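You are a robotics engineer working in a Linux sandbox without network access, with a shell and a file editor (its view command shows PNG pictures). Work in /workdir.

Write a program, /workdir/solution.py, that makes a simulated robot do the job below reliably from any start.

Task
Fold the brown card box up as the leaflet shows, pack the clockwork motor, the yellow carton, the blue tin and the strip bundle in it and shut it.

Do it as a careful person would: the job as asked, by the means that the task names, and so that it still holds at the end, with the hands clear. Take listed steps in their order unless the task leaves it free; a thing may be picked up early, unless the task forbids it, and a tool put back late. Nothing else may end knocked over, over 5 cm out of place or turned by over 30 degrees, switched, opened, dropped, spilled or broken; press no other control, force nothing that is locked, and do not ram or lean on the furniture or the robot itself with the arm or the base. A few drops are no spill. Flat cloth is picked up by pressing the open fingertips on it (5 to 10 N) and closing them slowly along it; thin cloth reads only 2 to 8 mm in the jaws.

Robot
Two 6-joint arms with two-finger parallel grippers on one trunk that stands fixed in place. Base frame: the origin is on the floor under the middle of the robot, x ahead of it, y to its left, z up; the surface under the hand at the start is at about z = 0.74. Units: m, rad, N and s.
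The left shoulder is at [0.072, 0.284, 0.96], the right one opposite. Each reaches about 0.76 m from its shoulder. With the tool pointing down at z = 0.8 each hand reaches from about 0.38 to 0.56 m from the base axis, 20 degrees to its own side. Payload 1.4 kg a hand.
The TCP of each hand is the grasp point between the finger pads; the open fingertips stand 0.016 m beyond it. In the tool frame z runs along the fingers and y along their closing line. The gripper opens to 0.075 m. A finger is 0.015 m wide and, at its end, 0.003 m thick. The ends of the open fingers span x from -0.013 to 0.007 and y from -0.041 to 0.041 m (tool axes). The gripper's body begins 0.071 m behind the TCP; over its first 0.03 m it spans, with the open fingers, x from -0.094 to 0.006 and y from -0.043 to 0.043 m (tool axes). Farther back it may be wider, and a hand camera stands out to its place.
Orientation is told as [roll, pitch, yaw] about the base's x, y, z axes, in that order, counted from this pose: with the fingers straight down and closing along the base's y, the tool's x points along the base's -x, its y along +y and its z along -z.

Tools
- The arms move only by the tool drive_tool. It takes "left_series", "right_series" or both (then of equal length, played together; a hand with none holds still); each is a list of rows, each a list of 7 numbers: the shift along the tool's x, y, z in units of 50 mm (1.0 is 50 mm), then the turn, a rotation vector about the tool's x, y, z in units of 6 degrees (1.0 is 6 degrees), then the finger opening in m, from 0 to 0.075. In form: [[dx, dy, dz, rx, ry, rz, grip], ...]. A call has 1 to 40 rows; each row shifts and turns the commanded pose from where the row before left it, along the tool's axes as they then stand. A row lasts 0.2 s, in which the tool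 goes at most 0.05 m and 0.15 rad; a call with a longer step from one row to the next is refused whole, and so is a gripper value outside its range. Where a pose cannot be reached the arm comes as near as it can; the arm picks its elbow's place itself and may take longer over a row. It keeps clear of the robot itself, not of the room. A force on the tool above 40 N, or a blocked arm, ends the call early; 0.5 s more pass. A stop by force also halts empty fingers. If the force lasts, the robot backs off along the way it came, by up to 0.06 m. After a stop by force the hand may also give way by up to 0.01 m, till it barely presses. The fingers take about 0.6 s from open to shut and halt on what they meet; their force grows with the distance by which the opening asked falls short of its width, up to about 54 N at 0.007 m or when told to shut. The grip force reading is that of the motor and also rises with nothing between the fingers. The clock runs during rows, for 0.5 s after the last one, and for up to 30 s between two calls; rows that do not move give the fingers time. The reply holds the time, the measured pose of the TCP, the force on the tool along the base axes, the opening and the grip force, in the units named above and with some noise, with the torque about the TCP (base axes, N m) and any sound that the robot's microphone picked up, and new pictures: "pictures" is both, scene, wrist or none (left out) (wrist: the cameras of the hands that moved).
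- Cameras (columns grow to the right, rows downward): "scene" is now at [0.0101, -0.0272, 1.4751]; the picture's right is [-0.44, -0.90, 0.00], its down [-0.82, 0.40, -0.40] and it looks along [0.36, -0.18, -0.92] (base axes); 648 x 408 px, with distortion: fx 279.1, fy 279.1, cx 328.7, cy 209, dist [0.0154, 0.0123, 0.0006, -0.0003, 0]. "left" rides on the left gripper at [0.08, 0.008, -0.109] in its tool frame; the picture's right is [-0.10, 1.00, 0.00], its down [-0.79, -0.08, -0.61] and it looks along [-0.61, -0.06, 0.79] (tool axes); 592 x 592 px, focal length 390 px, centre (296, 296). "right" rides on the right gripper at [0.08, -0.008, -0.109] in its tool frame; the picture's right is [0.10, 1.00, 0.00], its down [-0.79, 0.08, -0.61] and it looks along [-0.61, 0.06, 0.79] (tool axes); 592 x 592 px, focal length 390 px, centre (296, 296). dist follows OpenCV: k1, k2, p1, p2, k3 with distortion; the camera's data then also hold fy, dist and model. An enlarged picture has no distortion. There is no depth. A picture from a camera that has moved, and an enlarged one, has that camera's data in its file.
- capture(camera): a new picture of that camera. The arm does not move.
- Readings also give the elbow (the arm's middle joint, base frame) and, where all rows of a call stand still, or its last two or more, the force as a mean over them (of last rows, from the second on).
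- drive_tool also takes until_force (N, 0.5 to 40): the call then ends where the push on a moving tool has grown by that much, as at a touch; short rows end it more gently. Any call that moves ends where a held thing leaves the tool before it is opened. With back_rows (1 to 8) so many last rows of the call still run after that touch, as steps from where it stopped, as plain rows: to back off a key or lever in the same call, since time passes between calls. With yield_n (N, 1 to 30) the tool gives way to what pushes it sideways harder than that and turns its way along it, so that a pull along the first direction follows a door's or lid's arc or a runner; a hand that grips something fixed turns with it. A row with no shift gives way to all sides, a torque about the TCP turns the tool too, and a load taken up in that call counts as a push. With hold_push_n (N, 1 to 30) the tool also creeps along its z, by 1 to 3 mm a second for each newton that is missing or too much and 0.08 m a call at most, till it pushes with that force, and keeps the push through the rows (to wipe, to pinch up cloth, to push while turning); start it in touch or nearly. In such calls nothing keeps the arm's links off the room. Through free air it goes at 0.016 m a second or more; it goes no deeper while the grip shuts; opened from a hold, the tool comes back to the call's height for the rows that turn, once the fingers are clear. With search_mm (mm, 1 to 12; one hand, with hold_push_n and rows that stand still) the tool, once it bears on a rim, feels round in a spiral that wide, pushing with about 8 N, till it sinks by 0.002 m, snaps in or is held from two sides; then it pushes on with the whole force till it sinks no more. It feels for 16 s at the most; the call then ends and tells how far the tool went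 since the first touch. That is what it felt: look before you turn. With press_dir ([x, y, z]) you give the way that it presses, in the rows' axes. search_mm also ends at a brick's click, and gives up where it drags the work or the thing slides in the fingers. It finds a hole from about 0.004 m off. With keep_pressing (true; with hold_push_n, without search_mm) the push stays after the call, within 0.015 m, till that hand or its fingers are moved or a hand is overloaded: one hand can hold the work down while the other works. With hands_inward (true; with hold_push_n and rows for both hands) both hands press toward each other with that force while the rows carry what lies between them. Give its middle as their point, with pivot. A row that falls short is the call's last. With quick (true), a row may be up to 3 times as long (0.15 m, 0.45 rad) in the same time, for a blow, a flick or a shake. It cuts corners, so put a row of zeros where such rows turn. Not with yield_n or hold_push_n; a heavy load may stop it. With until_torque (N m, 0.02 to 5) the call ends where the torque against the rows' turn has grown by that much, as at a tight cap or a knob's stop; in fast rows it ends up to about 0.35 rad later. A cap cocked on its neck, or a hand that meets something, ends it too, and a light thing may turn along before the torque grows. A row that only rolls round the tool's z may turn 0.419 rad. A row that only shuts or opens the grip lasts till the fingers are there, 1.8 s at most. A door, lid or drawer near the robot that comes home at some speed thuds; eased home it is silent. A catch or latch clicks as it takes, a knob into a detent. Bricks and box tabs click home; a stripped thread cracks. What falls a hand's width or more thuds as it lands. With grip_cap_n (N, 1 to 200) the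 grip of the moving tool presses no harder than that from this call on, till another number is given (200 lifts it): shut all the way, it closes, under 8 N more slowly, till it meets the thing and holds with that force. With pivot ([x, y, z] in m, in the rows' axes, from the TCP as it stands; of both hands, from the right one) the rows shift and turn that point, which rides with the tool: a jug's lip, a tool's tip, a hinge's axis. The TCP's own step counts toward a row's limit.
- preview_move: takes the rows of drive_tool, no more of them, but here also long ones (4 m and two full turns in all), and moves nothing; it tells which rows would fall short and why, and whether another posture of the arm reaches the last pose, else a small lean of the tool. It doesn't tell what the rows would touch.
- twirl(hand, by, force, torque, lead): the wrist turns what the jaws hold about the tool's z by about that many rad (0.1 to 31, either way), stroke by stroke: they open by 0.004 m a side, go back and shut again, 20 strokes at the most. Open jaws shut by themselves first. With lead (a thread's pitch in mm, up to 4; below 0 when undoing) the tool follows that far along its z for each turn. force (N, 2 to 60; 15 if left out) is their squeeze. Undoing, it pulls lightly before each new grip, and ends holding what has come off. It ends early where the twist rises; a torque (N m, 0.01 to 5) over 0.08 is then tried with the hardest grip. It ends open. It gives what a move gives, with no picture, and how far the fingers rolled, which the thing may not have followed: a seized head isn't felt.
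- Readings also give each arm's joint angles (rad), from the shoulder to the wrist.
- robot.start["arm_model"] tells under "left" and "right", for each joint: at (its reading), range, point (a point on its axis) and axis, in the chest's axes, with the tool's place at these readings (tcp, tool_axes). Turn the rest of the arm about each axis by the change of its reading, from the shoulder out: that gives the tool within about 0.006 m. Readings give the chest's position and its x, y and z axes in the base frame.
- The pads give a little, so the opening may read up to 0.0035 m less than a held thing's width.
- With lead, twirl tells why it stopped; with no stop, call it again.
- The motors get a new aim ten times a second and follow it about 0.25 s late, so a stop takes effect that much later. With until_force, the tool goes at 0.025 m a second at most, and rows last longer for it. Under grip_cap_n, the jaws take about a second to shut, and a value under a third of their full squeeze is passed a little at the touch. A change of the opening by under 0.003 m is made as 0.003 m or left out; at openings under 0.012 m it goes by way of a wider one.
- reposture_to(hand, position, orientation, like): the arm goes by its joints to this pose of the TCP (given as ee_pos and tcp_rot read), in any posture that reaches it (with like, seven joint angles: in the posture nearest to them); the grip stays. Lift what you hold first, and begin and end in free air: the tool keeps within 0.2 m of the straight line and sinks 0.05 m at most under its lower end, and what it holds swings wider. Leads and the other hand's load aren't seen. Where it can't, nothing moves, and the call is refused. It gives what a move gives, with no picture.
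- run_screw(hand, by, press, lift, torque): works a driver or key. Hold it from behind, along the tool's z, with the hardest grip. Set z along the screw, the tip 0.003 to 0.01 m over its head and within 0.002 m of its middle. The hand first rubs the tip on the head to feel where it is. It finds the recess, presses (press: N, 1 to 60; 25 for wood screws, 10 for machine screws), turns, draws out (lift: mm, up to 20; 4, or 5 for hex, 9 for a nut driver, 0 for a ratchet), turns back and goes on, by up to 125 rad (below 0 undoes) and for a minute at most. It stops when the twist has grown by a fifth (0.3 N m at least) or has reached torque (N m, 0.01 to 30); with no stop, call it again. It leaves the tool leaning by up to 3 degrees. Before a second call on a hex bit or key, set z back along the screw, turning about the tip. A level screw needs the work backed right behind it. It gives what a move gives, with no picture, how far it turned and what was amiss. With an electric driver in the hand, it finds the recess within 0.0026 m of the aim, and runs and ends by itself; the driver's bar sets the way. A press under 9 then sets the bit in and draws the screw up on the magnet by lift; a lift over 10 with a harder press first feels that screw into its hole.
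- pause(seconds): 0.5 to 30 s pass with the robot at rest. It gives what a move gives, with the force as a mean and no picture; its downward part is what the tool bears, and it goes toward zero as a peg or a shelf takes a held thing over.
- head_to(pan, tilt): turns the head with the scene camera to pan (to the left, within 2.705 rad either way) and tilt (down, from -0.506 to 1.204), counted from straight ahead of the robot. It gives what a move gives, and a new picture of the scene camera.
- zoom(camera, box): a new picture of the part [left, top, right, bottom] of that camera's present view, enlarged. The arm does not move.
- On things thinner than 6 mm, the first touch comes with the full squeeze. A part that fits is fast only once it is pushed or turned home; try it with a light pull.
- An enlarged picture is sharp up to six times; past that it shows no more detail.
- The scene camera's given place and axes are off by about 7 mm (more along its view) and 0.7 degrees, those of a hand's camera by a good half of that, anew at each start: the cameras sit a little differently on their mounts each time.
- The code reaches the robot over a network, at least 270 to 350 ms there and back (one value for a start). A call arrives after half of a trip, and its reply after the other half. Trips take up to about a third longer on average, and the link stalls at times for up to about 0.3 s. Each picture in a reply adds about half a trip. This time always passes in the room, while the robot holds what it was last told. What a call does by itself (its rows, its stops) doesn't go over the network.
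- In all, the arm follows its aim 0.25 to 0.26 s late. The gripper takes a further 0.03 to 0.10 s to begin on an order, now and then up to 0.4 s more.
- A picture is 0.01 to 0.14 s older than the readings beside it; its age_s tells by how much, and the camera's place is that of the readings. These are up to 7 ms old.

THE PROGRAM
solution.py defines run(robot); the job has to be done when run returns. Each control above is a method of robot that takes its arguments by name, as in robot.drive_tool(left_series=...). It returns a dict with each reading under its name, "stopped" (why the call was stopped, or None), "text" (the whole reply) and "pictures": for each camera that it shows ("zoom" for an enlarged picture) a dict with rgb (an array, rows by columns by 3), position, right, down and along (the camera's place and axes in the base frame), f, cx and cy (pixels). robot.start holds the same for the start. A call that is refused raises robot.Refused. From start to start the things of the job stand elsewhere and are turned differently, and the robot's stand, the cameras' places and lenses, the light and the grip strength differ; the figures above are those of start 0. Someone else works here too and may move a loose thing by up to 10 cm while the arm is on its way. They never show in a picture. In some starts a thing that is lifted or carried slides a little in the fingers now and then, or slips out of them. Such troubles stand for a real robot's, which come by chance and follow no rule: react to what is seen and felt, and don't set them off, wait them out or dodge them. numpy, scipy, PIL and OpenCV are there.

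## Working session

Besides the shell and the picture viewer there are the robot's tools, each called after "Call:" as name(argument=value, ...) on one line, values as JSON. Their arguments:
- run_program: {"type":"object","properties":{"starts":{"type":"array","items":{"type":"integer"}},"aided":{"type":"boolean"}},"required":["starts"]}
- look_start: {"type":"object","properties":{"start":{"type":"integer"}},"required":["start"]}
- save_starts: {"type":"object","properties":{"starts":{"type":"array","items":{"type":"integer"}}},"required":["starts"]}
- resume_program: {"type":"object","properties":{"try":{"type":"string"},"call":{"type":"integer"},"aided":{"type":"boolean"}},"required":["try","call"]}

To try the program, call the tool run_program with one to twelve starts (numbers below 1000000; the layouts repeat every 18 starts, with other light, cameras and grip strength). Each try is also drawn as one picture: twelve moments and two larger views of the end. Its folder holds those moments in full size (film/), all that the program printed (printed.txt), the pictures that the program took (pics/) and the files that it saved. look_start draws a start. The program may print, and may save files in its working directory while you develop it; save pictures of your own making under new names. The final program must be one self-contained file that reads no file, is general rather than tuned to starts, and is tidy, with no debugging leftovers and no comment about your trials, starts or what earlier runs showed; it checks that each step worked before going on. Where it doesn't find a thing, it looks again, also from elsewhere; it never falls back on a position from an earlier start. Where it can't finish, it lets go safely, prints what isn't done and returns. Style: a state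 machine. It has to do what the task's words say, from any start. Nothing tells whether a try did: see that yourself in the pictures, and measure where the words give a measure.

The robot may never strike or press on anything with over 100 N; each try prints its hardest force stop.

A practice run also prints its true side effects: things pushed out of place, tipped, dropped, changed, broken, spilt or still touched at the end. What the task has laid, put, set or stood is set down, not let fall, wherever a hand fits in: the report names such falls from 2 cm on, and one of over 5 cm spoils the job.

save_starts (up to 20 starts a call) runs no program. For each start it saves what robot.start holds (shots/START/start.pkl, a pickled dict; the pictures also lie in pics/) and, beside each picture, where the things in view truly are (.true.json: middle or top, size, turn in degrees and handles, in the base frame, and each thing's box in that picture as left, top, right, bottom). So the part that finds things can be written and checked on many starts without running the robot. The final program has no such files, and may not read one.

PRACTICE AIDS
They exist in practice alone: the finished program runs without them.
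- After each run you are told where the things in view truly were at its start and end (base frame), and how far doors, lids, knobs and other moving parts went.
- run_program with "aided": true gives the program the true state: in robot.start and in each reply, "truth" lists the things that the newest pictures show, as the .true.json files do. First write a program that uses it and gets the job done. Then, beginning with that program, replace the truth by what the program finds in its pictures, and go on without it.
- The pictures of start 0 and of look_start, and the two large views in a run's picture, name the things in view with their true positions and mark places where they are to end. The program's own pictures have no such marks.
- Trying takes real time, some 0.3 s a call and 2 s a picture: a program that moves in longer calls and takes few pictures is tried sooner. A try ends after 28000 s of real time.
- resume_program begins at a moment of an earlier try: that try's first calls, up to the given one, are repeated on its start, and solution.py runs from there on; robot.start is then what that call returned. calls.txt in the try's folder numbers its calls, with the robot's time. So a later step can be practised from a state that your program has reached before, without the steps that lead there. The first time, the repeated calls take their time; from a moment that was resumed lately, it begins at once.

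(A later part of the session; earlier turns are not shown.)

Call:
run_program(starts=[72,73,74,75,77,78,80,81,83,84,86,87], aided=true)

```text
start 72: the program ran to its end; ended at 1466 s after 609 calls; force stops 2, the hardest at 41 N; side effects: none; picture: runs/084_start72/film.png
truly, at the start (base frame, m): brown card box middle [0.297, -0.152, 0.741], turned -154.0 degrees; clockwork motor middle [0.271, -0.538, 0.751], turned 14.0 degrees; brown card box inside top [0.298, -0.154, 0.743], turned -154.0 degrees; yellow carton middle [0.513, 0.089, 0.751], turned 65.0 degrees; blue tin middle [0.27, 0.194, 0.751], turned 128.0 degrees; strip bundle middle [0.391, -0.526, 0.748], turned 58.0 degrees; brown card box wall top middle [0.237, -0.026, 0.741], turned to -0.0 degrees (shut 90.0, open 0.0); brown card box front wall middle [0.25, -0.054, 0.741], turned to -0.0 degrees (shut 90.0, open 0.0); brown card box inner wall middle [0.223, 0.002, 0.741], turned to -0.0 degrees (shut 90.0, open 0.0); brown card box left front ear middle [0.358, -0.004, 0.741], turned to -0.0 degrees (shut 90.0, open 0.0); brown card box right lid wing middle [0.293, -0.395, 0.741], turned to 0.0 degrees (shut 90.0, open 0.0); brown card box lid middle [0.389, -0.345, 0.741], turned to 0.0 degrees (shut 90.0, open 0.0); brown card box right back ear middle [0.236, -0.301, 0.741], turned to 0.0 degrees (shut 90.0, open 0.0); brown card box left side middle [0.405, -0.101, 0.741], turned to 0.0 degrees (shut 90.0, open 0.0); brown card box lid flap middle [0.432, -0.434, 0.741], turned to 0.0 degrees (shut 90.0, open 0.0); brown card box back wall middle [0.344, -0.251, 0.741], turned to -0.0 degrees (shut 90.0, open 0.0)
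truly, at the end (base frame, m): brown card box middle [0.432, -0.03, 0.741], turned 171.0 degrees; clockwork motor middle [0.391, -0.056, 0.754], turned -8.0 degrees; blue tin middle [0.47, 0.001, 0.754], turned 97.0 degrees; brown card box wall top middle [0.444, 0.047, 0.797], turned to 82.2 degrees (shut 90.0, open 0.0); brown card box front wall middle [0.444, 0.051, 0.769], turned to 89.5 degrees (shut 90.0, open 0.0); brown card box inner wall middle [0.443, 0.044, 0.77], turned to 96.9 degrees (shut 90.0, open 0.0); brown card box lid flap middle [0.443, 0.039, 0.767], turned to 85.2 degrees (shut 90.0, open 0.0); leaflet middle [0.65, -0.301, 0.873], turned -95.0 degrees; brown card box right side middle [0.341, -0.016, 0.769], turned to 89.7 degrees (shut 90.0, open 0.0); brown card box right lid wing middle [0.346, -0.021, 0.772], turned to 92.0 degrees (shut 90.0, open 0.0); brown card box lid middle [0.431, -0.037, 0.793], turned to 94.6 degrees (shut 90.0, open 0.0); brown card box back wall middle [0.419, -0.112, 0.769], turned to 87.9 degrees (shut 90.0, open 0.0)
truly, parts that move: brown card box wall top turns from 90 (shut) to 0 (open) degrees: -0 at the start, -0.1 to 96.3 on the way, 82.2 at the end; brown card box front wall turns from 90 (shut) to 0 (open) degrees: -0 at the start, -0 to 90.1 on the way, 89.5 at the end; brown card box inner wall turns from 90 (shut) to 0 (open) degrees: -0 at the start, -0 to 109.3 on the way, 96.9 at the end; brown card box left front ear turns from 90 (shut) to 0 (open) degrees: -0 at the start, -27.5 to 151.8 on the way, 89.6 at the end; brown card box right lid wing turns from 90 (shut) to 0 (open) degrees: 0 at the start, 0 to 154.6 on the way, 92 at the end; brown card box lid turns from 90 (shut) to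 0 (open) degrees: 0 at the start, -1.4 to 94.6 on the way, 94.6 at the end; brown card box right back ear turns from 90 (shut) to 0 (open) degrees: 0 at the start, -27.9 to 153.7 on the way, 89.5 at the end; brown card box left side turns from 90 (shut) to 0 (open) degrees: 0 at the start, 0 to 146.4 on the way, 89.7 at the end
fold the near front ear: a move was cut short: stopped in row 13 (left hand): the force on the tool passed its limit at 41 N (the readings are from after the stop); the commanded pose is now the measured one
fold the inner wall: a move was cut short: stopped in row 14 (right hand): the force on the tool passed its limit at 40 N (the readings are from after the stop); the commanded pose is now the measured one
raise the back wall: the jaws did not get the card
pack the clockwork motor: a finger has landed on the clockwork motor
The box is folded, packed and shut.

start 73: the program ran to its end; ended at 1278 s after 530 calls; force stops 0; side effects: none; picture: runs/084_start73/film.png
truly, at the start (base frame, m): brown card box middle [0.48, 0.066, 0.741], turned -151.0 degrees; clockwork motor middle [0.619, -0.383, 0.751], turned -99.0 degrees; brown card box inside top [0.481, 0.065, 0.743], turned -151.0 degrees; yellow carton middle [0.379, 0.463, 0.751], turned 79.0 degrees; blue tin middle [0.398, 0.375, 0.751], turned 35.0 degrees; strip bundle middle [0.5, -0.328, 0.748], turned -72.0 degrees; brown card box inner wall middle [0.396, 0.215, 0.741], turned to -0.0 degrees (shut 90.0, open 0.0); brown card box wall top middle [0.411, 0.188, 0.741], turned to -0.0 degrees (shut 90.0, open 0.0); brown card box front wall middle [0.426, 0.162, 0.741], turned to -0.0 degrees (shut 90.0, open 0.0); brown card box right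 back ear middle [0.429, -0.086, 0.741], turned to 0.0 degrees (shut 90.0, open 0.0); brown card box right front ear middle [0.323, 0.102, 0.741], turned to -0.0 degrees (shut 90.0, open 0.0); brown card box right side middle [0.376, 0.008, 0.741], turned to 0.0 degrees (shut 90.0, open 0.0); brown card box right lid wing middle [0.492, -0.176, 0.741], turned to 0.0 degrees (shut 90.0, open 0.0); brown card box left front ear middle [0.531, 0.219, 0.741], turned to -0.0 degrees (shut 90.0, open 0.0); brown card box back wall middle [0.534, -0.029, 0.741], turned to -0.0 degrees (shut 90.0, open 0.0); brown card box lid middle [0.585, -0.119, 0.741], turned to 0.0 degrees (shut 90.0, open 0.0)
truly, at the end (base frame, m): brown card box middle [0.431, 0.047, 0.741], turned 170.0 degrees; blue tin middle [0.407, 0.082, 0.754], turned -33.0 degrees; brown card box wall top middle [0.445, 0.124, 0.797], turned to 86.6 degrees (shut 90.0, open 0.0); brown card box front wall middle [0.445, 0.127, 0.769], turned to 89.5 degrees (shut 90.0, open 0.0); brown card box inner wall middle [0.444, 0.12, 0.77], turned to 92.6 degrees (shut 90.0, open 0.0); brown card box lid flap middle [0.443, 0.116, 0.768], turned to 85.8 degrees (shut 90.0, open 0.0); brown card box right side middle [0.341, 0.062, 0.769], turned to 89.8 degrees (shut 90.0, open 0.0); brown card box right lid wing middle [0.346, 0.057, 0.772], turned to 92.2 degrees (shut 90.0, open 0.0); brown card box lid middle [0.43, 0.04, 0.794], turned to 94.1 degrees (shut 90.0, open 0.0)
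truly, parts that move: brown card box inner wall turns from 90 (shut) to 0 (open) degrees: -0 at the start, -0 to 101.6 on the way, 92.6 at the end; brown card box wall top turns from 90 (shut) to 0 (open) degrees: -0 at the start, -0.1 to 97.2 on the way, 86.6 at the end; brown card box front wall turns from 90 (shut) to 0 (open) degrees: -0 at the start, -0 to 90.6 on the way, 89.5 at the end; brown card box right back ear turns from 90 (shut) to 0 (open) degrees: 0 at the start, -31.7 to 164.4 on the way, 94.4 at the end; brown card box right front ear turns from 90 (shut) to 0 (open) degrees: -0 at the start, -31.7 to 156 on the way, 89.6 at the end; brown card box right side turns from 90 (shut) to 0 (open) degrees: 0 at the start, 0 to 148 on the way, 89.8 at the end; brown card box right lid wing turns from 90 (shut) to 0 (open) degrees: 0 at the start, 0 to 154.8 on the way, 92.2 at the end; brown card box left front ear turns from 90 (shut) to 0 (open) degrees: -0 at the start, -27.9 to 147.6 on the way, 89.6 at the end
pack the yellow carton: a finger has landed on the yellow carton
The box is folded, packed and shut.

start 74: the program ran to its end; ended at 1237 s after 530 calls; force stops 0; side effects: none; picture: runs/084_start74/film.png
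truly, at the start (base frame, m): brown card box middle [0.449, -0.075, 0.741], turned -172.0 degrees; clockwork motor middle [0.658, -0.474, 0.751], turned 61.0 degrees; brown card box inside top [0.449, -0.077, 0.743], turned -172.0 degrees; yellow carton middle [0.69, 0.099, 0.751], turned -100.0 degrees; blue tin middle [0.521, 0.272, 0.751], turned 71.0 degrees; strip bundle middle [0.493, -0.555, 0.748], turned -41.0 degrees; brown card box right back ear middle [0.346, -0.198, 0.741], turned to 0.0 degrees (shut 90.0, open 0.0); brown card box right lid wing middle [0.372, -0.305, 0.741], turned to 0.0 degrees (shut 90.0, open 0.0); brown card box right front ear middle [0.316, 0.015, 0.741], turned to -0.0 degrees (shut 90.0, open 0.0); brown card box right side middle [0.331, -0.092, 0.741], turned to 0.0 degrees (shut 90.0, open 0.0); brown card box back wall middle [0.465, -0.183, 0.741], turned to -0.0 degrees (shut 90.0, open 0.0); brown card box lid middle [0.479, -0.286, 0.741], turned to 0.0 degrees (shut 90.0, open 0.0); brown card box inner wall middle [0.425, 0.094, 0.741], turned to -0.0 degrees (shut 90.0, open 0.0); brown card box wall top middle [0.43, 0.064, 0.741], turned to -0.0 degrees (shut 90.0, open 0.0); brown card box front wall middle [0.434, 0.033, 0.741], turned to -0.0 degrees (shut 90.0, open 0.0); brown card box lid flap middle [0.493, -0.385, 0.741], turned to 0.0 degrees (shut 90.0, open 0.0)
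truly, at the end (base frame, m): blue tin middle [0.404, 0.084, 0.754], turned -50.0 degrees; brown card box wall top middle [0.444, 0.122, 0.797], turned to 84.9 degrees (shut 90.0, open 0.0); brown card box front wall middle [0.445, 0.125, 0.769], turned to 89.5 degrees (shut 90.0, open 0.0); brown card box inner wall middle [0.444, 0.118, 0.77], turned to 94.3 degrees (shut 90.0, open 0.0); brown card box lid flap middle [0.443, 0.114, 0.768], turned to 85.6 degrees (shut 90.0, open 0.0); brown card box right side middle [0.341, 0.06, 0.769], turned to 89.7 degrees (shut 90.0, open 0.0); brown card box right lid wing middle [0.346, 0.055, 0.772], turned to 92.1 degrees (shut 90.0, open 0.0); brown card box lid middle [0.43, 0.038, 0.794], turned to 94.2 degrees (shut 90.0, open 0.0); brown card box right back ear middle [0.357, -0.022, 0.769], turned to 90.7 degrees (shut 90.0, open 0.0); brown card box left lid wing middle [0.515, 0.026, 0.772], turned to 92.9 degrees (shut 90.0, open 0.0); brown card box left side middle [0.522, 0.029, 0.769], turned to 89.7 degrees (shut 90.0, open 0.0)
truly, parts that move: brown card box right back ear turns from 90 (shut) to 0 (open) degrees: 0 at the start, -28.1 to 160.5 on the way, 90.7 at the end; brown card box right lid wing turns from 90 (shut) to 0 (open) degrees: 0 at the start, 0 to 154.6 on the way, 92.1 at the end; brown card box right front ear turns from 90 (shut) to 0 (open) degrees: -0 at the start, -28.1 to 152.1 on the way, 89.6 at the end; brown card box right side turns from 90 (shut) to 0 (open) degrees: 0 at the start, 0 to 147.1 on the way, 89.7 at the end; brown card box back wall turns from 90 (shut) to 0 (open) degrees: -0 at the start, -0 to 90.5 on the way, 87.9 at the end; brown card box lid turns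 from 90 (shut) to 0 (open) degrees: 0 at the start, -1.2 to 94.2 on the way, 94.2 at the end; brown card box inner wall turns from 90 (shut) to 0 (open) degrees: -0 at the start, -0 to 109.1 on the way, 94.3 at the end; brown card box wall top turns from 90 (shut) to 0 (open) degrees: -0 at the start, -0.1 to 97.1 on the way, 84.9 at the end
The box is folded, packed and shut.

start 75: the program ran to its end; ended at 1263 s after 533 calls; force stops 0; side effects: none; picture: runs/084_start75/film.png
truly, at the start (base frame, m): brown card box middle [0.474, -0.092, 0.741], turned 155.0 degrees; clockwork motor middle [0.515, -0.587, 0.751], turned 120.0 degrees; brown card box inside top [0.473, -0.094, 0.743], turned 155.0 degrees; yellow carton middle [0.685, 0.217, 0.751], turned 146.0 degrees; blue tin middle [0.379, 0.229, 0.751], turned -150.0 degrees; strip bundle middle [0.406, -0.441, 0.748], turned -151.0 degrees; brown card box right side middle [0.366, -0.042, 0.741], turned to 0.0 degrees (shut 90.0, open 0.0); brown card box right front ear middle [0.411, 0.055, 0.741], turned to -0.0 degrees (shut 90.0, open 0.0); brown card box right lid wing middle [0.285, -0.244, 0.741], turned to 0.0 degrees (shut 90.0, open 0.0); brown card box lid middle [0.385, -0.286, 0.741], turned to 0.0 degrees (shut 90.0, open 0.0); brown card box right back ear middle [0.321, -0.14, 0.741], turned to 0.0 degrees (shut 90.0, open 0.0); brown card box lid flap middle [0.343, -0.376, 0.741], turned to 0.0 degrees (shut 90.0, open 0.0); brown card box back wall middle [0.428, -0.191, 0.741], turned to -0.0 degrees (shut 90.0, open 0.0); brown card box left lid wing middle [0.482, -0.334, 0.741], turned to 0.0 degrees (shut 90.0, open 0.0); brown card box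 front wall middle [0.52, 0.007, 0.741], turned to -0.0 degrees (shut 90.0, open 0.0); brown card box wall top middle [0.533, 0.035, 0.741], turned to -0.0 degrees (shut 90.0, open 0.0)
truly, at the end (base frame, m): brown card box middle [0.434, 0.047, 0.741], turned 171.0 degrees; clockwork motor middle [0.462, 0.01, 0.754], turned 172.0 degrees; yellow carton middle [0.394, 0.02, 0.754], turned 171.0 degrees; blue tin middle [0.471, 0.071, 0.754], turned -122.0 degrees; brown card box wall top middle [0.446, 0.125, 0.797], turned to 86.4 degrees (shut 90.0, open 0.0); brown card box front wall middle [0.447, 0.128, 0.769], turned to 89.5 degrees (shut 90.0, open 0.0); brown card box inner wall middle [0.446, 0.121, 0.77], turned to 92.9 degrees (shut 90.0, open 0.0); brown card box lid flap middle [0.445, 0.116, 0.768], turned to 85.7 degrees (shut 90.0, open 0.0); brown card box right side middle [0.343, 0.061, 0.769], turned to 89.7 degrees (shut 90.0, open 0.0); brown card box right lid wing middle [0.348, 0.056, 0.772], turned to 90.7 degrees (shut 90.0, open 0.0); brown card box lid middle [0.433, 0.04, 0.794], turned to 94.2 degrees (shut 90.0, open 0.0)
truly, parts that move: brown card box right side turns from 90 (shut) to 0 (open) degrees: 0 at the start, 0 to 148.3 on the way, 89.7 at the end; brown card box right front ear turns from 90 (shut) to 0 (open) degrees: -0 at the start, -33 to 152.9 on the way, 89.6 at the end; brown card box right lid wing turns from 90 (shut) to 0 (open) degrees: 0 at the start, 0 to 152.4 on the way, 90.7 at the end; brown card box lid turns from 90 (shut) to 0 (open) degrees: 0 at the start, 0 to 94.3 on the way, 94.2 at the end; brown card box right back ear turns from 90 (shut) to 0 (open) degrees: 0 at the start, -32.9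 to 163.9 on the way, 94.6 at the end; brown card box lid flap turns from 90 (shut) to 0 (open) degrees: 0 at the start, -23.2 to 132.7 on the way, 85.7 at the end; brown card box back wall turns from 90 (shut) to 0 (open) degrees: -0 at the start, -1.1 to 90.6 on the way, 88 at the end; brown card box left lid wing turns from 90 (shut) to 0 (open) degrees: 0 at the start, 0 to 155.9 on the way, 92.9 at the end
The box is folded, packed and shut.

start 77: the program ran to its end; ended at 1325 s after 554 calls; force stops 1, the hardest at 40 N; side effects: none; picture: runs/084_start77/film.png
truly, at the start (base frame, m): brown card box middle [0.406, -0.016, 0.741], turned -170.0 degrees; clockwork motor middle [0.646, -0.328, 0.751], turned 173.0 degrees; brown card box inside top [0.406, -0.018, 0.743], turned -170.0 degrees; yellow carton middle [0.293, 0.322, 0.751], turned 83.0 degrees; blue tin middle [0.36, 0.245, 0.751], turned 101.0 degrees; strip bundle middle [0.418, -0.434, 0.748], turned 124.0 degrees; brown card box right front ear middle [0.27, 0.069, 0.741], turned to -0.0 degrees (shut 90.0, open 0.0); brown card box wall top middle [0.382, 0.122, 0.741], turned to -0.0 degrees (shut 90.0, open 0.0); brown card box front wall middle [0.387, 0.091, 0.741], turned to -0.0 degrees (shut 90.0, open 0.0); brown card box inner wall middle [0.377, 0.152, 0.741], turned to -0.0 degrees (shut 90.0, open 0.0); brown card box right side middle [0.288, -0.037, 0.741], turned to 0.0 degrees (shut 90.0, open 0.0); brown card box left front ear middle [0.505, 0.11, 0.741], turned to -0.0 degrees (shut 90.0, open 0.0); brown card box right back ear middle [0.307, -0.143, 0.741], turned to 0.0 degrees (shut 90.0, open 0.0); brown card box right lid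 wing middle [0.336, -0.248, 0.741], turned to 0.0 degrees (shut 90.0, open 0.0); brown card box left side middle [0.523, 0.004, 0.741], turned to 0.0 degrees (shut 90.0, open 0.0); brown card box back wall middle [0.425, -0.124, 0.741], turned to -0.0 degrees (shut 90.0, open 0.0)
truly, at the end (base frame, m): brown card box middle [0.433, 0.04, 0.741], turned 170.0 degrees; clockwork motor middle [0.391, 0.016, 0.754], turned 171.0 degrees; yellow carton middle [0.397, 0.077, 0.754], turned 171.0 degrees; blue tin middle [0.461, 0.001, 0.754], turned -149.0 degrees; brown card box wall top middle [0.446, 0.118, 0.797], turned to 83.3 degrees (shut 90.0, open 0.0); brown card box front wall middle [0.447, 0.121, 0.769], turned to 89.5 degrees (shut 90.0, open 0.0); brown card box inner wall middle [0.446, 0.114, 0.77], turned to 95.9 degrees (shut 90.0, open 0.0); brown card box lid flap middle [0.445, 0.11, 0.767], turned to 86.7 degrees (shut 90.0, open 0.0); brown card box right side middle [0.342, 0.056, 0.769], turned to 89.6 degrees (shut 90.0, open 0.0); brown card box right lid wing middle [0.347, 0.052, 0.772], turned to 91.7 degrees (shut 90.0, open 0.0); brown card box lid middle [0.432, 0.035, 0.793], turned to 93.3 degrees (shut 90.0, open 0.0)
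truly, parts that move: brown card box right front ear turns from 90 (shut) to 0 (open) degrees: -0 at the start, -28.3 to 154.6 on the way, 89.6 at the end; brown card box wall top turns from 90 (shut) to 0 (open) degrees: -0 at the start, -0.1 to 96.7 on the way, 83.3 at the end; brown card box front wall turns from 90 (shut) to 0 (open) degrees: -0 at the start, -0 to 90.6 on the way, 89.5 at the end; brown card box inner wall turns from 90 (shut) to 0 (open) degrees: -0 at the start, -0 to 110.6 on the way, 95.9 at the end; brown card box right side turns from 90 (shut) to 0 (open) degrees: 0 at the start, 0 to 147.1 on the way, 89.6 at the end; brown card box left front ear turns from 90 (shut) to 0 (open) degrees: -0 at the start, -27.6 to 148.8 on the way, 89.6 at the end; brown card box right back ear turns from 90 (shut) to 0 (open) degrees: 0 at the start, -28.2 to 159.8 on the way, 91.7 at the end; brown card box right lid wing turns from 90 (shut) to 0 (open) degrees: 0 at the start, 0 to 154.3 on the way, 91.7 at the end
fold the inner wall: a move was cut short: stopped in row 10 (right hand): the force on the tool passed its limit at 40 N (the readings are from after the stop); the commanded pose is now the measured one
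press the lid home: the lid does not go right down
press the lid home: the lid does not go right down
press the lid home: the lid does not go right down
The box is folded, packed and shut.

start 78: the program ran to its end; ended at 1335 s after 567 calls; force stops 2, the hardest at 46 N; side effects: none; picture: runs/084_start78/film.png
truly, at the start (base frame, m): brown card box middle [0.349, -0.141, 0.741], turned -149.0 degrees; clockwork motor middle [0.495, -0.612, 0.751], turned 144.0 degrees; brown card box inside top [0.349, -0.143, 0.743], turned -149.0 degrees; yellow carton middle [0.306, 0.21, 0.751], turned 127.0 degrees; blue tin middle [0.434, 0.238, 0.751], turned 32.0 degrees; strip bundle middle [0.256, -0.485, 0.748], turned 65.0 degrees; brown card box wall top middle [0.276, -0.022, 0.741], turned to -0.0 degrees (shut 90.0, open 0.0); brown card box inner wall middle [0.26, 0.004, 0.741], turned to -0.0 degrees (shut 90.0, open 0.0); brown card box front wall middle [0.292, -0.048, 0.741], turned to -0.0 degrees (shut 90.0, open 0.0); brown card box left front ear middle [0.394, 0.013, 0.741], turned to -0.0 degrees (shut 90.0, open 0.0); brown card box right front ear middle [0.191, -0.111, 0.741], turned to -0.0 degrees (shut 90.0, open 0.0); brown card box right back ear middle [0.303, -0.295, 0.741], turned to 0.0 degrees (shut 90.0, open 0.0); brown card box right side middle [0.247, -0.203, 0.741], turned to 0.0 degrees (shut 90.0, open 0.0); brown card box back wall middle [0.406, -0.234, 0.741], turned to -0.0 degrees (shut 90.0, open 0.0); brown card box right lid wing middle [0.369, -0.383, 0.741], turned to 0.0 degrees (shut 90.0, open 0.0); brown card box left side middle [0.45, -0.079, 0.741], turned to 0.0 degrees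 (shut 90.0, open 0.0)
truly, at the end (base frame, m): brown card box middle [0.433, 0.043, 0.741], turned 171.0 degrees; clockwork motor middle [0.39, 0.015, 0.754], turned 171.0 degrees; yellow carton middle [0.467, 0.008, 0.754], turned 171.0 degrees; blue tin middle [0.472, 0.072, 0.754], turned -21.0 degrees; brown card box wall top middle [0.446, 0.12, 0.797], turned to 84.0 degrees (shut 90.0, open 0.0); brown card box front wall middle [0.447, 0.124, 0.769], turned to 89.5 degrees (shut 90.0, open 0.0); brown card box inner wall middle [0.446, 0.117, 0.77], turned to 95.2 degrees (shut 90.0, open 0.0); brown card box lid flap middle [0.445, 0.112, 0.767], turned to 85.2 degrees (shut 90.0, open 0.0); brown card box right side middle [0.343, 0.058, 0.769], turned to 89.7 degrees (shut 90.0, open 0.0); brown card box right lid wing middle [0.348, 0.053, 0.772], turned to 92.2 degrees (shut 90.0, open 0.0); brown card box lid middle [0.432, 0.036, 0.793], turned to 94.6 degrees (shut 90.0, open 0.0); brown card box right back ear middle [0.359, -0.024, 0.769], turned to 89.5 degrees (shut 90.0, open 0.0); brown card box left lid wing middle [0.518, 0.024, 0.772], turned to 92.4 degrees (shut 90.0, open 0.0); brown card box left side middle [0.524, 0.028, 0.769], turned to 89.7 degrees (shut 90.0, open 0.0); brown card box back wall middle [0.42, -0.039, 0.769], turned to 87.9 degrees (shut 90.0, open 0.0)
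truly, parts that move: brown card box wall top turns from 90 (shut) to 0 (open) degrees: -0 at the start, -0.1 to 97 on the way, 84 at the end; brown card box inner wall turns from 90 (shut) to 0 (open) degrees: -0 at the start, -0 to 109.7 on the way, 95.2 at the end; brown card box front wall turns from 90 (shut) to 0 (open) degrees: -0 at the start, -0 to 90.2 on the way, 89.5 at the end; brown card box left front ear turns from 90 (shut) to 0 (open) degrees: -0 at the start, -28 to 150.1 on the way, 89.6 at the end; brown card box right front ear turns from 90 (shut) to 0 (open) degrees: -0 at the start, -35.8 to 154.4 on the way, 89.6 at the end; brown card box right back ear turns from 90 (shut) to 0 (open) degrees: 0 at the start, -35.7 to 154.4 on the way, 89.5 at the end; brown card box right side turns from 90 (shut) to 0 (open) degrees: 0 at the start, 0 to 149 on the way, 89.7 at the end; brown card box back wall turns from 90 (shut) to 0 (open) degrees: -0 at the start, -0 to 90.5 on the way, 87.9 at the end
fold the inner wall: a move was cut short: stopped in row 14 (right hand): the force on the tool passed its limit at 40 N (the readings are from after the stop); the commanded pose is now the measured one
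fold the inner wall: a move was cut short: stopped in row 14 (right hand): the force on the tool passed its limit at 46 N (the readings are from after the stop); the commanded pose is now the measured one
The box is folded, packed and shut.

start 80: the program ran to its end; ended at 1190 s after 506 calls; force stops 0; side effects: none; picture: runs/084_start80/film.png
truly, at the start (base frame, m): brown card box middle [0.35, -0.035, 0.741], turned -172.0 degrees; clockwork motor middle [0.425, -0.527, 0.751], turned 76.0 degrees; brown card box inside top [0.35, -0.037, 0.743], turned -172.0 degrees; yellow carton middle [0.348, 0.237, 0.751], turned -16.0 degrees; blue tin middle [0.436, 0.315, 0.751], turned 154.0 degrees; strip bundle middle [0.287, -0.477, 0.748], turned 47.0 degrees; brown card box right front ear middle [0.217, 0.055, 0.741], turned to -0.0 degrees (shut 90.0, open 0.0); brown card box front wall middle [0.335, 0.073, 0.741], turned to -0.0 degrees (shut 90.0, open 0.0); brown card box wall top middle [0.33, 0.104, 0.741], turned to -0.0 degrees (shut 90.0, open 0.0); brown card box inner wall middle [0.326, 0.134, 0.741], turned to -0.0 degrees (shut 90.0, open 0.0); brown card box right side middle [0.231, -0.052, 0.741], turned to 0.0 degrees (shut 90.0, open 0.0); brown card box right lid wing middle [0.272, -0.265, 0.741], turned to 0.0 degrees (shut 90.0, open 0.0); brown card box lid middle [0.379, -0.247, 0.741], turned to 0.0 degrees (shut 90.0, open 0.0); brown card box right back ear middle [0.246, -0.158, 0.741], turned to 0.0 degrees (shut 90.0, open 0.0); brown card box back wall middle [0.364, -0.144, 0.741], turned to -0.0 degrees (shut 90.0, open 0.0); brown card box lid flap middle [0.392, -0.345, 0.741], turned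 to 0.0 degrees (shut 90.0, open 0.0)
truly, at the end (base frame, m): brown card box middle [0.433, 0.053, 0.741], turned 171.0 degrees; blue tin middle [0.469, 0.085, 0.754], turned -14.0 degrees; brown card box wall top middle [0.445, 0.131, 0.797], turned to 84.9 degrees (shut 90.0, open 0.0); brown card box front wall middle [0.446, 0.134, 0.769], turned to 89.5 degrees (shut 90.0, open 0.0); brown card box inner wall middle [0.445, 0.127, 0.77], turned to 94.3 degrees (shut 90.0, open 0.0); brown card box lid flap middle [0.444, 0.123, 0.769], turned to 86.1 degrees (shut 90.0, open 0.0); brown card box right side middle [0.343, 0.068, 0.769], turned to 89.7 degrees (shut 90.0, open 0.0); brown card box right lid wing middle [0.347, 0.063, 0.773], turned to 91.1 degrees (shut 90.0, open 0.0); brown card box lid middle [0.432, 0.046, 0.794], turned to 93.7 degrees (shut 90.0, open 0.0)
truly, parts that move: brown card box right front ear turns from 90 (shut) to 0 (open) degrees: -0 at the start, -35.6 to 152.8 on the way, 89.6 at the end; brown card box front wall turns from 90 (shut) to 0 (open) degrees: -0 at the start, -0 to 90.5 on the way, 89.5 at the end; brown card box wall top turns from 90 (shut) to 0 (open) degrees: -0 at the start, -0.1 to 96.3 on the way, 84.9 at the end; brown card box inner wall turns from 90 (shut) to 0 (open) degrees: -0 at the start, -0 to 109.8 on the way, 94.3 at the end; brown card box right side turns from 90 (shut) to 0 (open) degrees: 0 at the start, 0 to 149 on the way, 89.7 at the end; brown card box right lid wing turns from 90 (shut) to 0 (open) degrees: 0 at the start, 0 to 153 on the way, 91.1 at the end; brown card box lid turns from 90 (shut) to 0 (open) degrees: 0 at the start, -1.2 to 93.9 on the way, 93.7 at the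 end; brown card box right back ear turns from 90 (shut) to 0 (open) degrees: 0 at the start, -35.6 to 155.9 on the way, 90 at the end
The box is folded, packed and shut.

start 81: the program ran to its end; ended at 1255 s after 521 calls; force stops 0; side effects: none; picture: runs/084_start81/film.png
truly, at the start (base frame, m): brown card box middle [0.414, -0.032, 0.741], turned 142.0 degrees; clockwork motor middle [0.542, -0.395, 0.751], turned -101.0 degrees; brown card box inside top [0.413, -0.033, 0.743], turned 142.0 degrees; yellow carton middle [0.356, 0.219, 0.751], turned 70.0 degrees; blue tin middle [0.267, 0.185, 0.751], turned 165.0 degrees; strip bundle middle [0.323, -0.539, 0.748], turned 106.0 degrees; brown card box left lid wing middle [0.367, -0.27, 0.741], turned to 0.0 degrees (shut 90.0, open 0.0); brown card box right side middle [0.32, 0.041, 0.741], turned to 0.0 degrees (shut 90.0, open 0.0); brown card box right back ear middle [0.254, -0.044, 0.741], turned to 0.0 degrees (shut 90.0, open 0.0); brown card box lid middle [0.283, -0.201, 0.741], turned to 0.0 degrees (shut 90.0, open 0.0); brown card box left back ear middle [0.442, -0.19, 0.741], turned to 0.0 degrees (shut 90.0, open 0.0); brown card box lid flap middle [0.222, -0.279, 0.741], turned to 0.0 degrees (shut 90.0, open 0.0); brown card box right front ear middle [0.386, 0.126, 0.741], turned to -0.0 degrees (shut 90.0, open 0.0); brown card box back wall middle [0.347, -0.118, 0.741], turned to -0.0 degrees (shut 90.0, open 0.0); brown card box right lid wing middle [0.196, -0.137, 0.741], turned to 0.0 degrees (shut 90.0, open 0.0); brown card box front wall middle [0.481, 0.054, 0.741], turned to -0.0 degrees (shut 90.0, open 0.0)
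truly, at the end (base frame, m): brown card box middle [0.433, 0.05, 0.741], turned 171.0 degrees; clockwork motor middle [0.39, 0.023, 0.754], turned 172.0 degrees; yellow carton middle [0.467, 0.014, 0.754], turned 170.0 degrees; blue tin middle [0.468, 0.08, 0.754], turned 110.0 degrees; brown card box wall top middle [0.446, 0.128, 0.797], turned to 85.6 degrees (shut 90.0, open 0.0); brown card box front wall middle [0.446, 0.131, 0.769], turned to 89.5 degrees (shut 90.0, open 0.0); brown card box inner wall middle [0.445, 0.124, 0.77], turned to 93.6 degrees (shut 90.0, open 0.0); brown card box lid flap middle [0.444, 0.12, 0.767], turned to 85.4 degrees (shut 90.0, open 0.0); brown card box right side middle [0.343, 0.065, 0.769], turned to 89.7 degrees (shut 90.0, open 0.0); brown card box right lid wing middle [0.347, 0.06, 0.772], turned to 92.1 degrees (shut 90.0, open 0.0); brown card box lid middle [0.432, 0.043, 0.793], turned to 94.4 degrees (shut 90.0, open 0.0)
truly, parts that move: brown card box left lid wing turns from 90 (shut) to 0 (open) degrees: 0 at the start, 0 to 155.8 on the way, 92.7 at the end; brown card box right side turns from 90 (shut) to 0 (open) degrees: 0 at the start, 0 to 146.9 on the way, 89.7 at the end; brown card box right back ear turns from 90 (shut) to 0 (open) degrees: 0 at the start, -27.9 to 156.2 on the way, 90 at the end; brown card box lid turns from 90 (shut) to 0 (open) degrees: 0 at the start, -0.7 to 94.5 on the way, 94.4 at the end; brown card box left back ear turns from 90 (shut) to 0 (open) degrees: 0 at the start, -28 to 164.5 on the way, 94.3 at the end; brown card box lid flap turns from 90 (shut) to 0 (open) degrees: 0 at the start, -17 to 133.5 on the way, 85.4 at the end; brown card box right front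 ear turns from 90 (shut) to 0 (open) degrees: -0 at the start, -27.9 to 153 on the way, 89.6 at the end; brown card box back wall turns from 90 (shut) to 0 (open) degrees: -0 at the start, -0 to 90.5 on the way, 87.9 at the end
pack the yellow carton: the jaws did not get the yellow carton
The box is folded, packed and shut.

start 83: the program ran to its end; ended at 1270 s after 528 calls; force stops 0; side effects: none; picture: runs/084_start83/film.png
truly, at the start (base frame, m): brown card box middle [0.433, -0.061, 0.741], turned 167.0 degrees; clockwork motor middle [0.604, -0.539, 0.751], turned 133.0 degrees; brown card box inside top [0.433, -0.062, 0.743], turned 167.0 degrees; yellow carton middle [0.35, 0.217, 0.751], turned -5.0 degrees; blue tin middle [0.625, 0.297, 0.751], turned -56.0 degrees; strip bundle middle [0.471, -0.432, 0.748], turned 170.0 degrees; brown card box right front ear middle [0.341, 0.071, 0.741], turned to -0.0 degrees (shut 90.0, open 0.0); brown card box right lid wing middle [0.28, -0.248, 0.741], turned to 0.0 degrees (shut 90.0, open 0.0); brown card box lid middle [0.387, -0.269, 0.741], turned to -0.0 degrees (shut 90.0, open 0.0); brown card box right back ear middle [0.294, -0.139, 0.741], turned to 0.0 degrees (shut 90.0, open 0.0); brown card box back wall middle [0.409, -0.167, 0.741], turned to -0.0 degrees (shut 90.0, open 0.0); brown card box right side middle [0.317, -0.034, 0.741], turned to -0.0 degrees (shut 90.0, open 0.0); brown card box front wall middle [0.457, 0.046, 0.741], turned to -0.0 degrees (shut 90.0, open 0.0); brown card box wall top middle [0.464, 0.076, 0.741], turned to -0.0 degrees (shut 90.0, open 0.0); brown card box inner wall middle [0.471, 0.106, 0.741], turned to -0.0 degrees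 (shut 90.0, open 0.0); brown card box lid flap middle [0.365, -0.366, 0.741], turned to 0.0 degrees (shut 90.0, open 0.0)
truly, at the end (base frame, m): brown card box middle [0.433, 0.047, 0.741], turned 172.0 degrees; yellow carton middle [0.466, 0.01, 0.754], turned -7.0 degrees; blue tin middle [0.475, 0.07, 0.754], turned -27.0 degrees; strip bundle middle [0.401, 0.069, 0.751], turned 153.0 degrees; brown card box wall top middle [0.444, 0.124, 0.797], turned to 85.7 degrees (shut 90.0, open 0.0); brown card box front wall middle [0.445, 0.128, 0.769], turned to 89.5 degrees (shut 90.0, open 0.0); brown card box inner wall middle [0.444, 0.121, 0.77], turned to 93.5 degrees (shut 90.0, open 0.0); brown card box lid flap middle [0.443, 0.116, 0.767], turned to 85.3 degrees (shut 90.0, open 0.0); brown card box right side middle [0.343, 0.06, 0.769], turned to 89.7 degrees (shut 90.0, open 0.0); brown card box right lid wing middle [0.347, 0.054, 0.772], turned to 91.7 degrees (shut 90.0, open 0.0); brown card box lid middle [0.432, 0.04, 0.793], turned to 94.5 degrees (shut 90.0, open 0.0)
truly, parts that move: brown card box right front ear turns from 90 (shut) to 0 (open) degrees: -0 at the start, -28.3 to 153.3 on the way, 89.6 at the end; brown card box right lid wing turns from 90 (shut) to 0 (open) degrees: 0 at the start, 0 to 154.2 on the way, 91.7 at the end; brown card box lid turns from 90 (shut) to 0 (open) degrees: -0 at the start, -0.8 to 94.5 on the way, 94.5 at the end; brown card box right back ear turns from 90 (shut) to 0 (open) degrees: 0 at the start, -28.3 to 162.9 on the way, 91.1 at the end; brown card box back wall turns from 90 (shut) to 0 (open) degrees: -0 at the start, -0.1 to 90.5 on the way, 87.9 at the end; brown card box right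 side turns from 90 (shut) to 0 (open) degrees: -0 at the start, -0 to 147.1 on the way, 89.7 at the end; brown card box front wall turns from 90 (shut) to 0 (open) degrees: -0 at the start, -0 to 90.4 on the way, 89.5 at the end; brown card box wall top turns from 90 (shut) to 0 (open) degrees: -0 at the start, -0.1 to 96.4 on the way, 85.7 at the end
pack the blue tin: the jaws did not get the blue tin
The box is folded, packed and shut.

start 84: the program ran to its end; ended at 1310 s after 539 calls; force stops 0; side effects: none; picture: runs/084_start84/film.png
truly, at the start (base frame, m): brown card box middle [0.423, -0.047, 0.741], turned -169.0 degrees; clockwork motor middle [0.651, -0.41, 0.751], turned -14.0 degrees; brown card box inside top [0.424, -0.048, 0.743], turned -169.0 degrees; yellow carton middle [0.348, 0.287, 0.751], turned 140.0 degrees; strip bundle middle [0.583, -0.527, 0.748], turned -20.0 degrees; brown card box right front ear middle [0.285, 0.035, 0.741], turned to -0.0 degrees (shut 90.0, open 0.0); brown card box right side middle [0.306, -0.071, 0.741], turned to 0.0 degrees (shut 90.0, open 0.0); brown card box wall top middle [0.395, 0.091, 0.741], turned to -0.0 degrees (shut 90.0, open 0.0); brown card box front wall middle [0.401, 0.06, 0.741], turned to -0.0 degrees (shut 90.0, open 0.0); brown card box inner wall middle [0.389, 0.12, 0.741], turned to -0.0 degrees (shut 90.0, open 0.0); brown card box right back ear middle [0.328, -0.176, 0.741], turned to 0.0 degrees (shut 90.0, open 0.0); brown card box left front ear middle [0.518, 0.082, 0.741], turned to -0.0 degrees (shut 90.0, open 0.0); brown card box back wall middle [0.445, -0.154, 0.741], turned to -0.0 degrees (shut 90.0, open 0.0); brown card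 box left side middle [0.54, -0.023, 0.741], turned to 0.0 degrees (shut 90.0, open 0.0); brown card box lid flap middle [0.485, -0.353, 0.741], turned to 0.0 degrees (shut 90.0, open 0.0); brown card box right lid wing middle [0.36, -0.281, 0.741], turned to 0.0 degrees (shut 90.0, open 0.0)
truly, at the end (base frame, m): brown card box middle [0.433, 0.046, 0.741], turned 171.0 degrees; clockwork motor middle [0.389, 0.018, 0.754], turned -9.0 degrees; blue tin middle [0.469, 0.074, 0.754], turned 98.0 degrees; brown card box wall top middle [0.446, 0.123, 0.797], turned to 83.7 degrees (shut 90.0, open 0.0); brown card box front wall middle [0.446, 0.127, 0.769], turned to 89.5 degrees (shut 90.0, open 0.0); brown card box inner wall middle [0.445, 0.12, 0.77], turned to 95.5 degrees (shut 90.0, open 0.0); brown card box lid flap middle [0.444, 0.115, 0.767], turned to 85.4 degrees (shut 90.0, open 0.0); brown card box right side middle [0.342, 0.061, 0.769], turned to 89.7 degrees (shut 90.0, open 0.0); brown card box right lid wing middle [0.347, 0.056, 0.772], turned to 91.2 degrees (shut 90.0, open 0.0); brown card box lid middle [0.432, 0.039, 0.793], turned to 94.4 degrees (shut 90.0, open 0.0)
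truly, parts that move: brown card box right front ear turns from 90 (shut) to 0 (open) degrees: -0 at the start, -28.2 to 153.8 on the way, 89.6 at the end; brown card box right side turns from 90 (shut) to 0 (open) degrees: 0 at the start, -0.1 to 147.1 on the way, 89.7 at the end; brown card box wall top turns from 90 (shut) to 0 (open) degrees: -0 at the start, -0.1 to 97.1 on the way, 83.7 at the end; brown card box front wall turns from 90 (shut) to 0 (open) degrees: -0 at the start, -0 to 90.3 on the way, 89.5 at the end; brown card box inner wall turns from 90 (shut) to 0 (open) degrees: -0 at the start, -0 to 109.7 on the way, 95.5 at the end; brown card box right back ear turns from 90 (shut) to 0 (open) degrees: 0 at the start, -28.2 to 161.5 on the way, 89.4 at the end; brown card box left front ear turns from 90 (shut) to 0 (open) degrees: -0 at the start, -25.9 to 149.5 on the way, 89.6 at the end; brown card box back wall turns from 90 (shut) to 0 (open) degrees: -0 at the start, -0 to 90.6 on the way, 87.9 at the end
press the lid home: the lid does not go right down
The box is folded, packed and shut.

start 86: the program ran to its end; ended at 1196 s after 507 calls; force stops 0; side effects: spares carton was dropped, not set down; yellow carton was let fall 11 cm into its place; picture: runs/084_start86/film.png
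truly, at the start (base frame, m): brown card box middle [0.501, -0.092, 0.741], turned 151.0 degrees; clockwork motor middle [0.66, -0.449, 0.751], turned 59.0 degrees; brown card box inside top [0.5, -0.093, 0.743], turned 151.0 degrees; yellow carton middle [0.641, 0.14, 0.751], turned 89.0 degrees; blue tin middle [0.492, 0.21, 0.751], turned -102.0 degrees; strip bundle middle [0.483, -0.524, 0.748], turned 1.0 degrees; brown card box right lid wing middle [0.301, -0.228, 0.741], turned to 0.0 degrees (shut 90.0, open 0.0); brown card box right side middle [0.397, -0.033, 0.741], turned to 0.0 degrees (shut 90.0, open 0.0); brown card box lid middle [0.397, -0.278, 0.741], turned to 0.0 degrees (shut 90.0, open 0.0); brown card box right back ear middle [0.345, -0.127, 0.741], turned to 0.0 degrees (shut 90.0, open 0.0); brown card box lid flap middle [0.348, -0.364, 0.741], turned to 0.0 degrees (shut 90.0, open 0.0); brown card box right front ear middle [0.45, 0.06, 0.741], turned to -0.0 degrees (shut 90.0, open 0.0); brown card box back wall middle [0.448, -0.187, 0.741], turned to -0.0 degrees (shut 90.0, open 0.0); brown card box left lid wing middle [0.489, -0.334, 0.741], turned to 0.0 degrees (shut 90.0, open 0.0); brown card box left back ear middle [0.552, -0.244, 0.741], turned to 0.0 degrees (shut 90.0, open 0.0); brown card box front wall middle [0.555, 0.004, 0.741], turned to -0.0 degrees (shut 90.0, open 0.0)
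truly, at the end (base frame, m): brown card box middle [0.431, 0.037, 0.741], turned 170.0 degrees; clockwork motor middle [0.386, 0.013, 0.754], turned -13.0 degrees; brown card box inside top [0.431, 0.036, 0.743], turned 170.0 degrees; yellow carton middle [0.569, 0.063, 0.761], turned 59.0 degrees; blue tin middle [0.492, 0.21, 0.751], turned -102.0 degrees; strip bundle middle [0.483, -0.524, 0.748], turned 1.0 degrees; brown card box lid flap middle [0.38, -0.241, 0.81], turned to 76.2 degrees (shut 90.0, open 0.0); brown card box wall top middle [0.445, 0.115, 0.797], turned to 86.9 degrees (shut 90.0, open 0.0); brown card box front wall middle [0.445, 0.118, 0.769], turned to 89.5 degrees (shut 90.0, open 0.0); brown card box inner wall middle [0.444, 0.111, 0.77], turned to 92.4 degrees (shut 90.0, open 0.0); brown card box right side middle [0.34, 0.054, 0.769], turned to 89.2 degrees (shut 90.0, open 0.0); brown card box left front ear middle [0.505, 0.103, 0.768], turned to 89.6 degrees (shut 90.0, open 0.0); brown card box right lid wing middle [0.309, -0.152, 0.788], turned to 92.0 degrees (shut 90.0, open 0.0); brown card box lid middle [0.393, -0.17, 0.766], turned to 11.0 degrees (shut 90.0, open 0.0); brown card box left lid wing middle [0.478, -0.183, 0.788], turned to 92.7 degrees (shut 90.0, open 0.0); brown card box right back ear middle [0.356, -0.027, 0.769], turned to 93.3 degrees (shut 90.0, open 0.0)
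truly, parts that move: brown card box right lid wing turns from 90 (shut) to 0 (open) degrees: 0 at the start, 0 to 154.5 on the way, 92 at the end; brown card box right side turns from 90 (shut) to 0 (open) degrees: 0 at the start, 0 to 147.1 on the way, 89.2 at the end; brown card box lid turns from 90 (shut) to 0 (open) degrees: 0 at the start, -0.8 to 59.9 on the way, 11 at the end; brown card box right back ear turns from 90 (shut) to 0 (open) degrees: 0 at the start, -28.3 to 162.7 on the way, 93.3 at the end; brown card box lid flap turns from 90 (shut) to 0 (open) degrees: 0 at the start, -19.8 to 133.7 on the way, 76.2 at the end; brown card box right front ear turns from 90 (shut) to 0 (open) degrees: -0 at the start, -28.4 to 153.3 on the way, 89.6 at the end; brown card box back wall turns from 90 (shut) to 0 (open) degrees: -0 at the start, -0 to 23.6 on the way, 4.6 at the end; brown card box left lid wing turns from 90 (shut) to 0 (open) degrees: 0 at the start, 0 to 155.6 on the way, 92.7 at the end
pack the clockwork motor: the jaws did not get the clockwork motor
pack the yellow carton: a move was cut short: stopped in row 12 (left hand): the held thing left the tool; the commanded pose is now the measured one
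pack the yellow carton: a finger has landed on the yellow carton
pack the yellow carton: a finger has landed on the yellow carton
pack the yellow carton: a finger has landed on the yellow carton
pack the yellow carton: a finger has landed on the yellow carton
Not done: pack the yellow carton, pack the blue tin, pack the strip bundle, tuck in the near back ear, tuck in the far back ear, shut the lid, press the lid home.

start 87: the program ran to its end; ended at 1204 s after 501 calls; force stops 0; side effects: none; picture: runs/084_start87/film.png
truly, at the start (base frame, m): brown card box middle [0.453, 0.123, 0.741], turned 174.0 degrees; clockwork motor middle [0.454, -0.298, 0.751], turned 84.0 degrees; brown card box inside top [0.453, 0.121, 0.743], turned 174.0 degrees; yellow carton middle [0.294, 0.391, 0.751], turned 88.0 degrees; blue tin middle [0.412, 0.488, 0.751], turned 62.0 degrees; strip bundle middle [0.297, -0.243, 0.748], turned -63.0 degrees; brown card box right lid wing middle [0.324, -0.082, 0.741], turned to 0.0 degrees (shut 90.0, open 0.0); brown card box lid middle [0.432, -0.09, 0.741], turned to 0.0 degrees (shut 90.0, open 0.0); brown card box right back ear middle [0.324, 0.027, 0.741], turned to 0.0 degrees (shut 90.0, open 0.0); brown card box lid flap middle [0.422, -0.189, 0.741], turned to 0.0 degrees (shut 90.0, open 0.0); brown card box right front ear middle [0.345, 0.241, 0.741], turned to -0.0 degrees (shut 90.0, open 0.0); brown card box back wall middle [0.442, 0.014, 0.741], turned to -0.0 degrees (shut 90.0, open 0.0); brown card box right side middle [0.335, 0.134, 0.741], turned to 0.0 degrees (shut 90.0, open 0.0); brown card box front wall middle [0.464, 0.231, 0.741], turned to -0.0 degrees (shut 90.0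, open 0.0); brown card box wall top middle [0.467, 0.262, 0.741], turned to -0.0 degrees (shut 90.0, open 0.0); brown card box left lid wing middle [0.539, -0.104, 0.741], turned to 0.0 degrees (shut 90.0, open 0.0)
truly, at the end (base frame, m): brown card box middle [0.41, 0.08, 0.741], turned 176.0 degrees; blue tin middle [0.446, 0.112, 0.754], turned -10.0 degrees; strip bundle middle [0.38, 0.105, 0.751], turned -43.0 degrees; brown card box wall top middle [0.416, 0.158, 0.797], turned to 85.6 degrees (shut 90.0, open 0.0); brown card box front wall middle [0.416, 0.162, 0.769], turned to 89.5 degrees (shut 90.0, open 0.0); brown card box inner wall middle [0.416, 0.154, 0.77], turned to 93.6 degrees (shut 90.0, open 0.0); brown card box lid flap middle [0.415, 0.15, 0.767], turned to 85.3 degrees (shut 90.0, open 0.0); brown card box right side middle [0.318, 0.087, 0.769], turned to 89.7 degrees (shut 90.0, open 0.0); brown card box right lid wing middle [0.323, 0.082, 0.772], turned to 91.0 degrees (shut 90.0, open 0.0); brown card box lid middle [0.409, 0.073, 0.793], turned to 94.5 degrees (shut 90.0, open 0.0); brown card box left lid wing middle [0.495, 0.069, 0.772], turned to 92.7 degrees (shut 90.0, open 0.0); brown card box left side middle [0.501, 0.073, 0.769], turned to 89.7 degrees (shut 90.0, open 0.0); brown card box right back ear middle [0.342, 0.006, 0.769], turned to 89.5 degrees (shut 90.0, open 0.0)
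truly, parts that move: brown card box right lid wing turns from 90 (shut) to 0 (open) degrees: 0 at the start, 0 to 152.9 on the way, 91 at the end; brown card box lid turns from 90 (shut) to 0 (open) degrees: 0 at the start, -2.2 to 94.5 on the way, 94.5 at the end; brown card box right back ear turns from 90 (shut) to 0 (open) degrees: 0 at the start, -32.3 to 155.4 on the way, 89.5 at the end; brown card box lid flap turns from 90 (shut) to 0 (open) degrees: 0 at the start, -18.6 to 133.1 on the way, 85.3 at the end; brown card box right front ear turns from 90 (shut) to 0 (open) degrees: -0 at the start, -32.3 to 157 on the way, 89.6 at the end; brown card box back wall turns from 90 (shut) to 0 (open) degrees: -0 at the start, -0 to 90.5 on the way, 87.8 at the end; brown card box right side turns from 90 (shut) to 0 (open) degrees: 0 at the start, 0 to 148.1 on the way, 89.7 at the end; brown card box front wall turns from 90 (shut) to 0 (open) degrees: -0 at the start, -0 to 90.7 on the way, 89.5 at the end
The box is folded, packed and shut.
```

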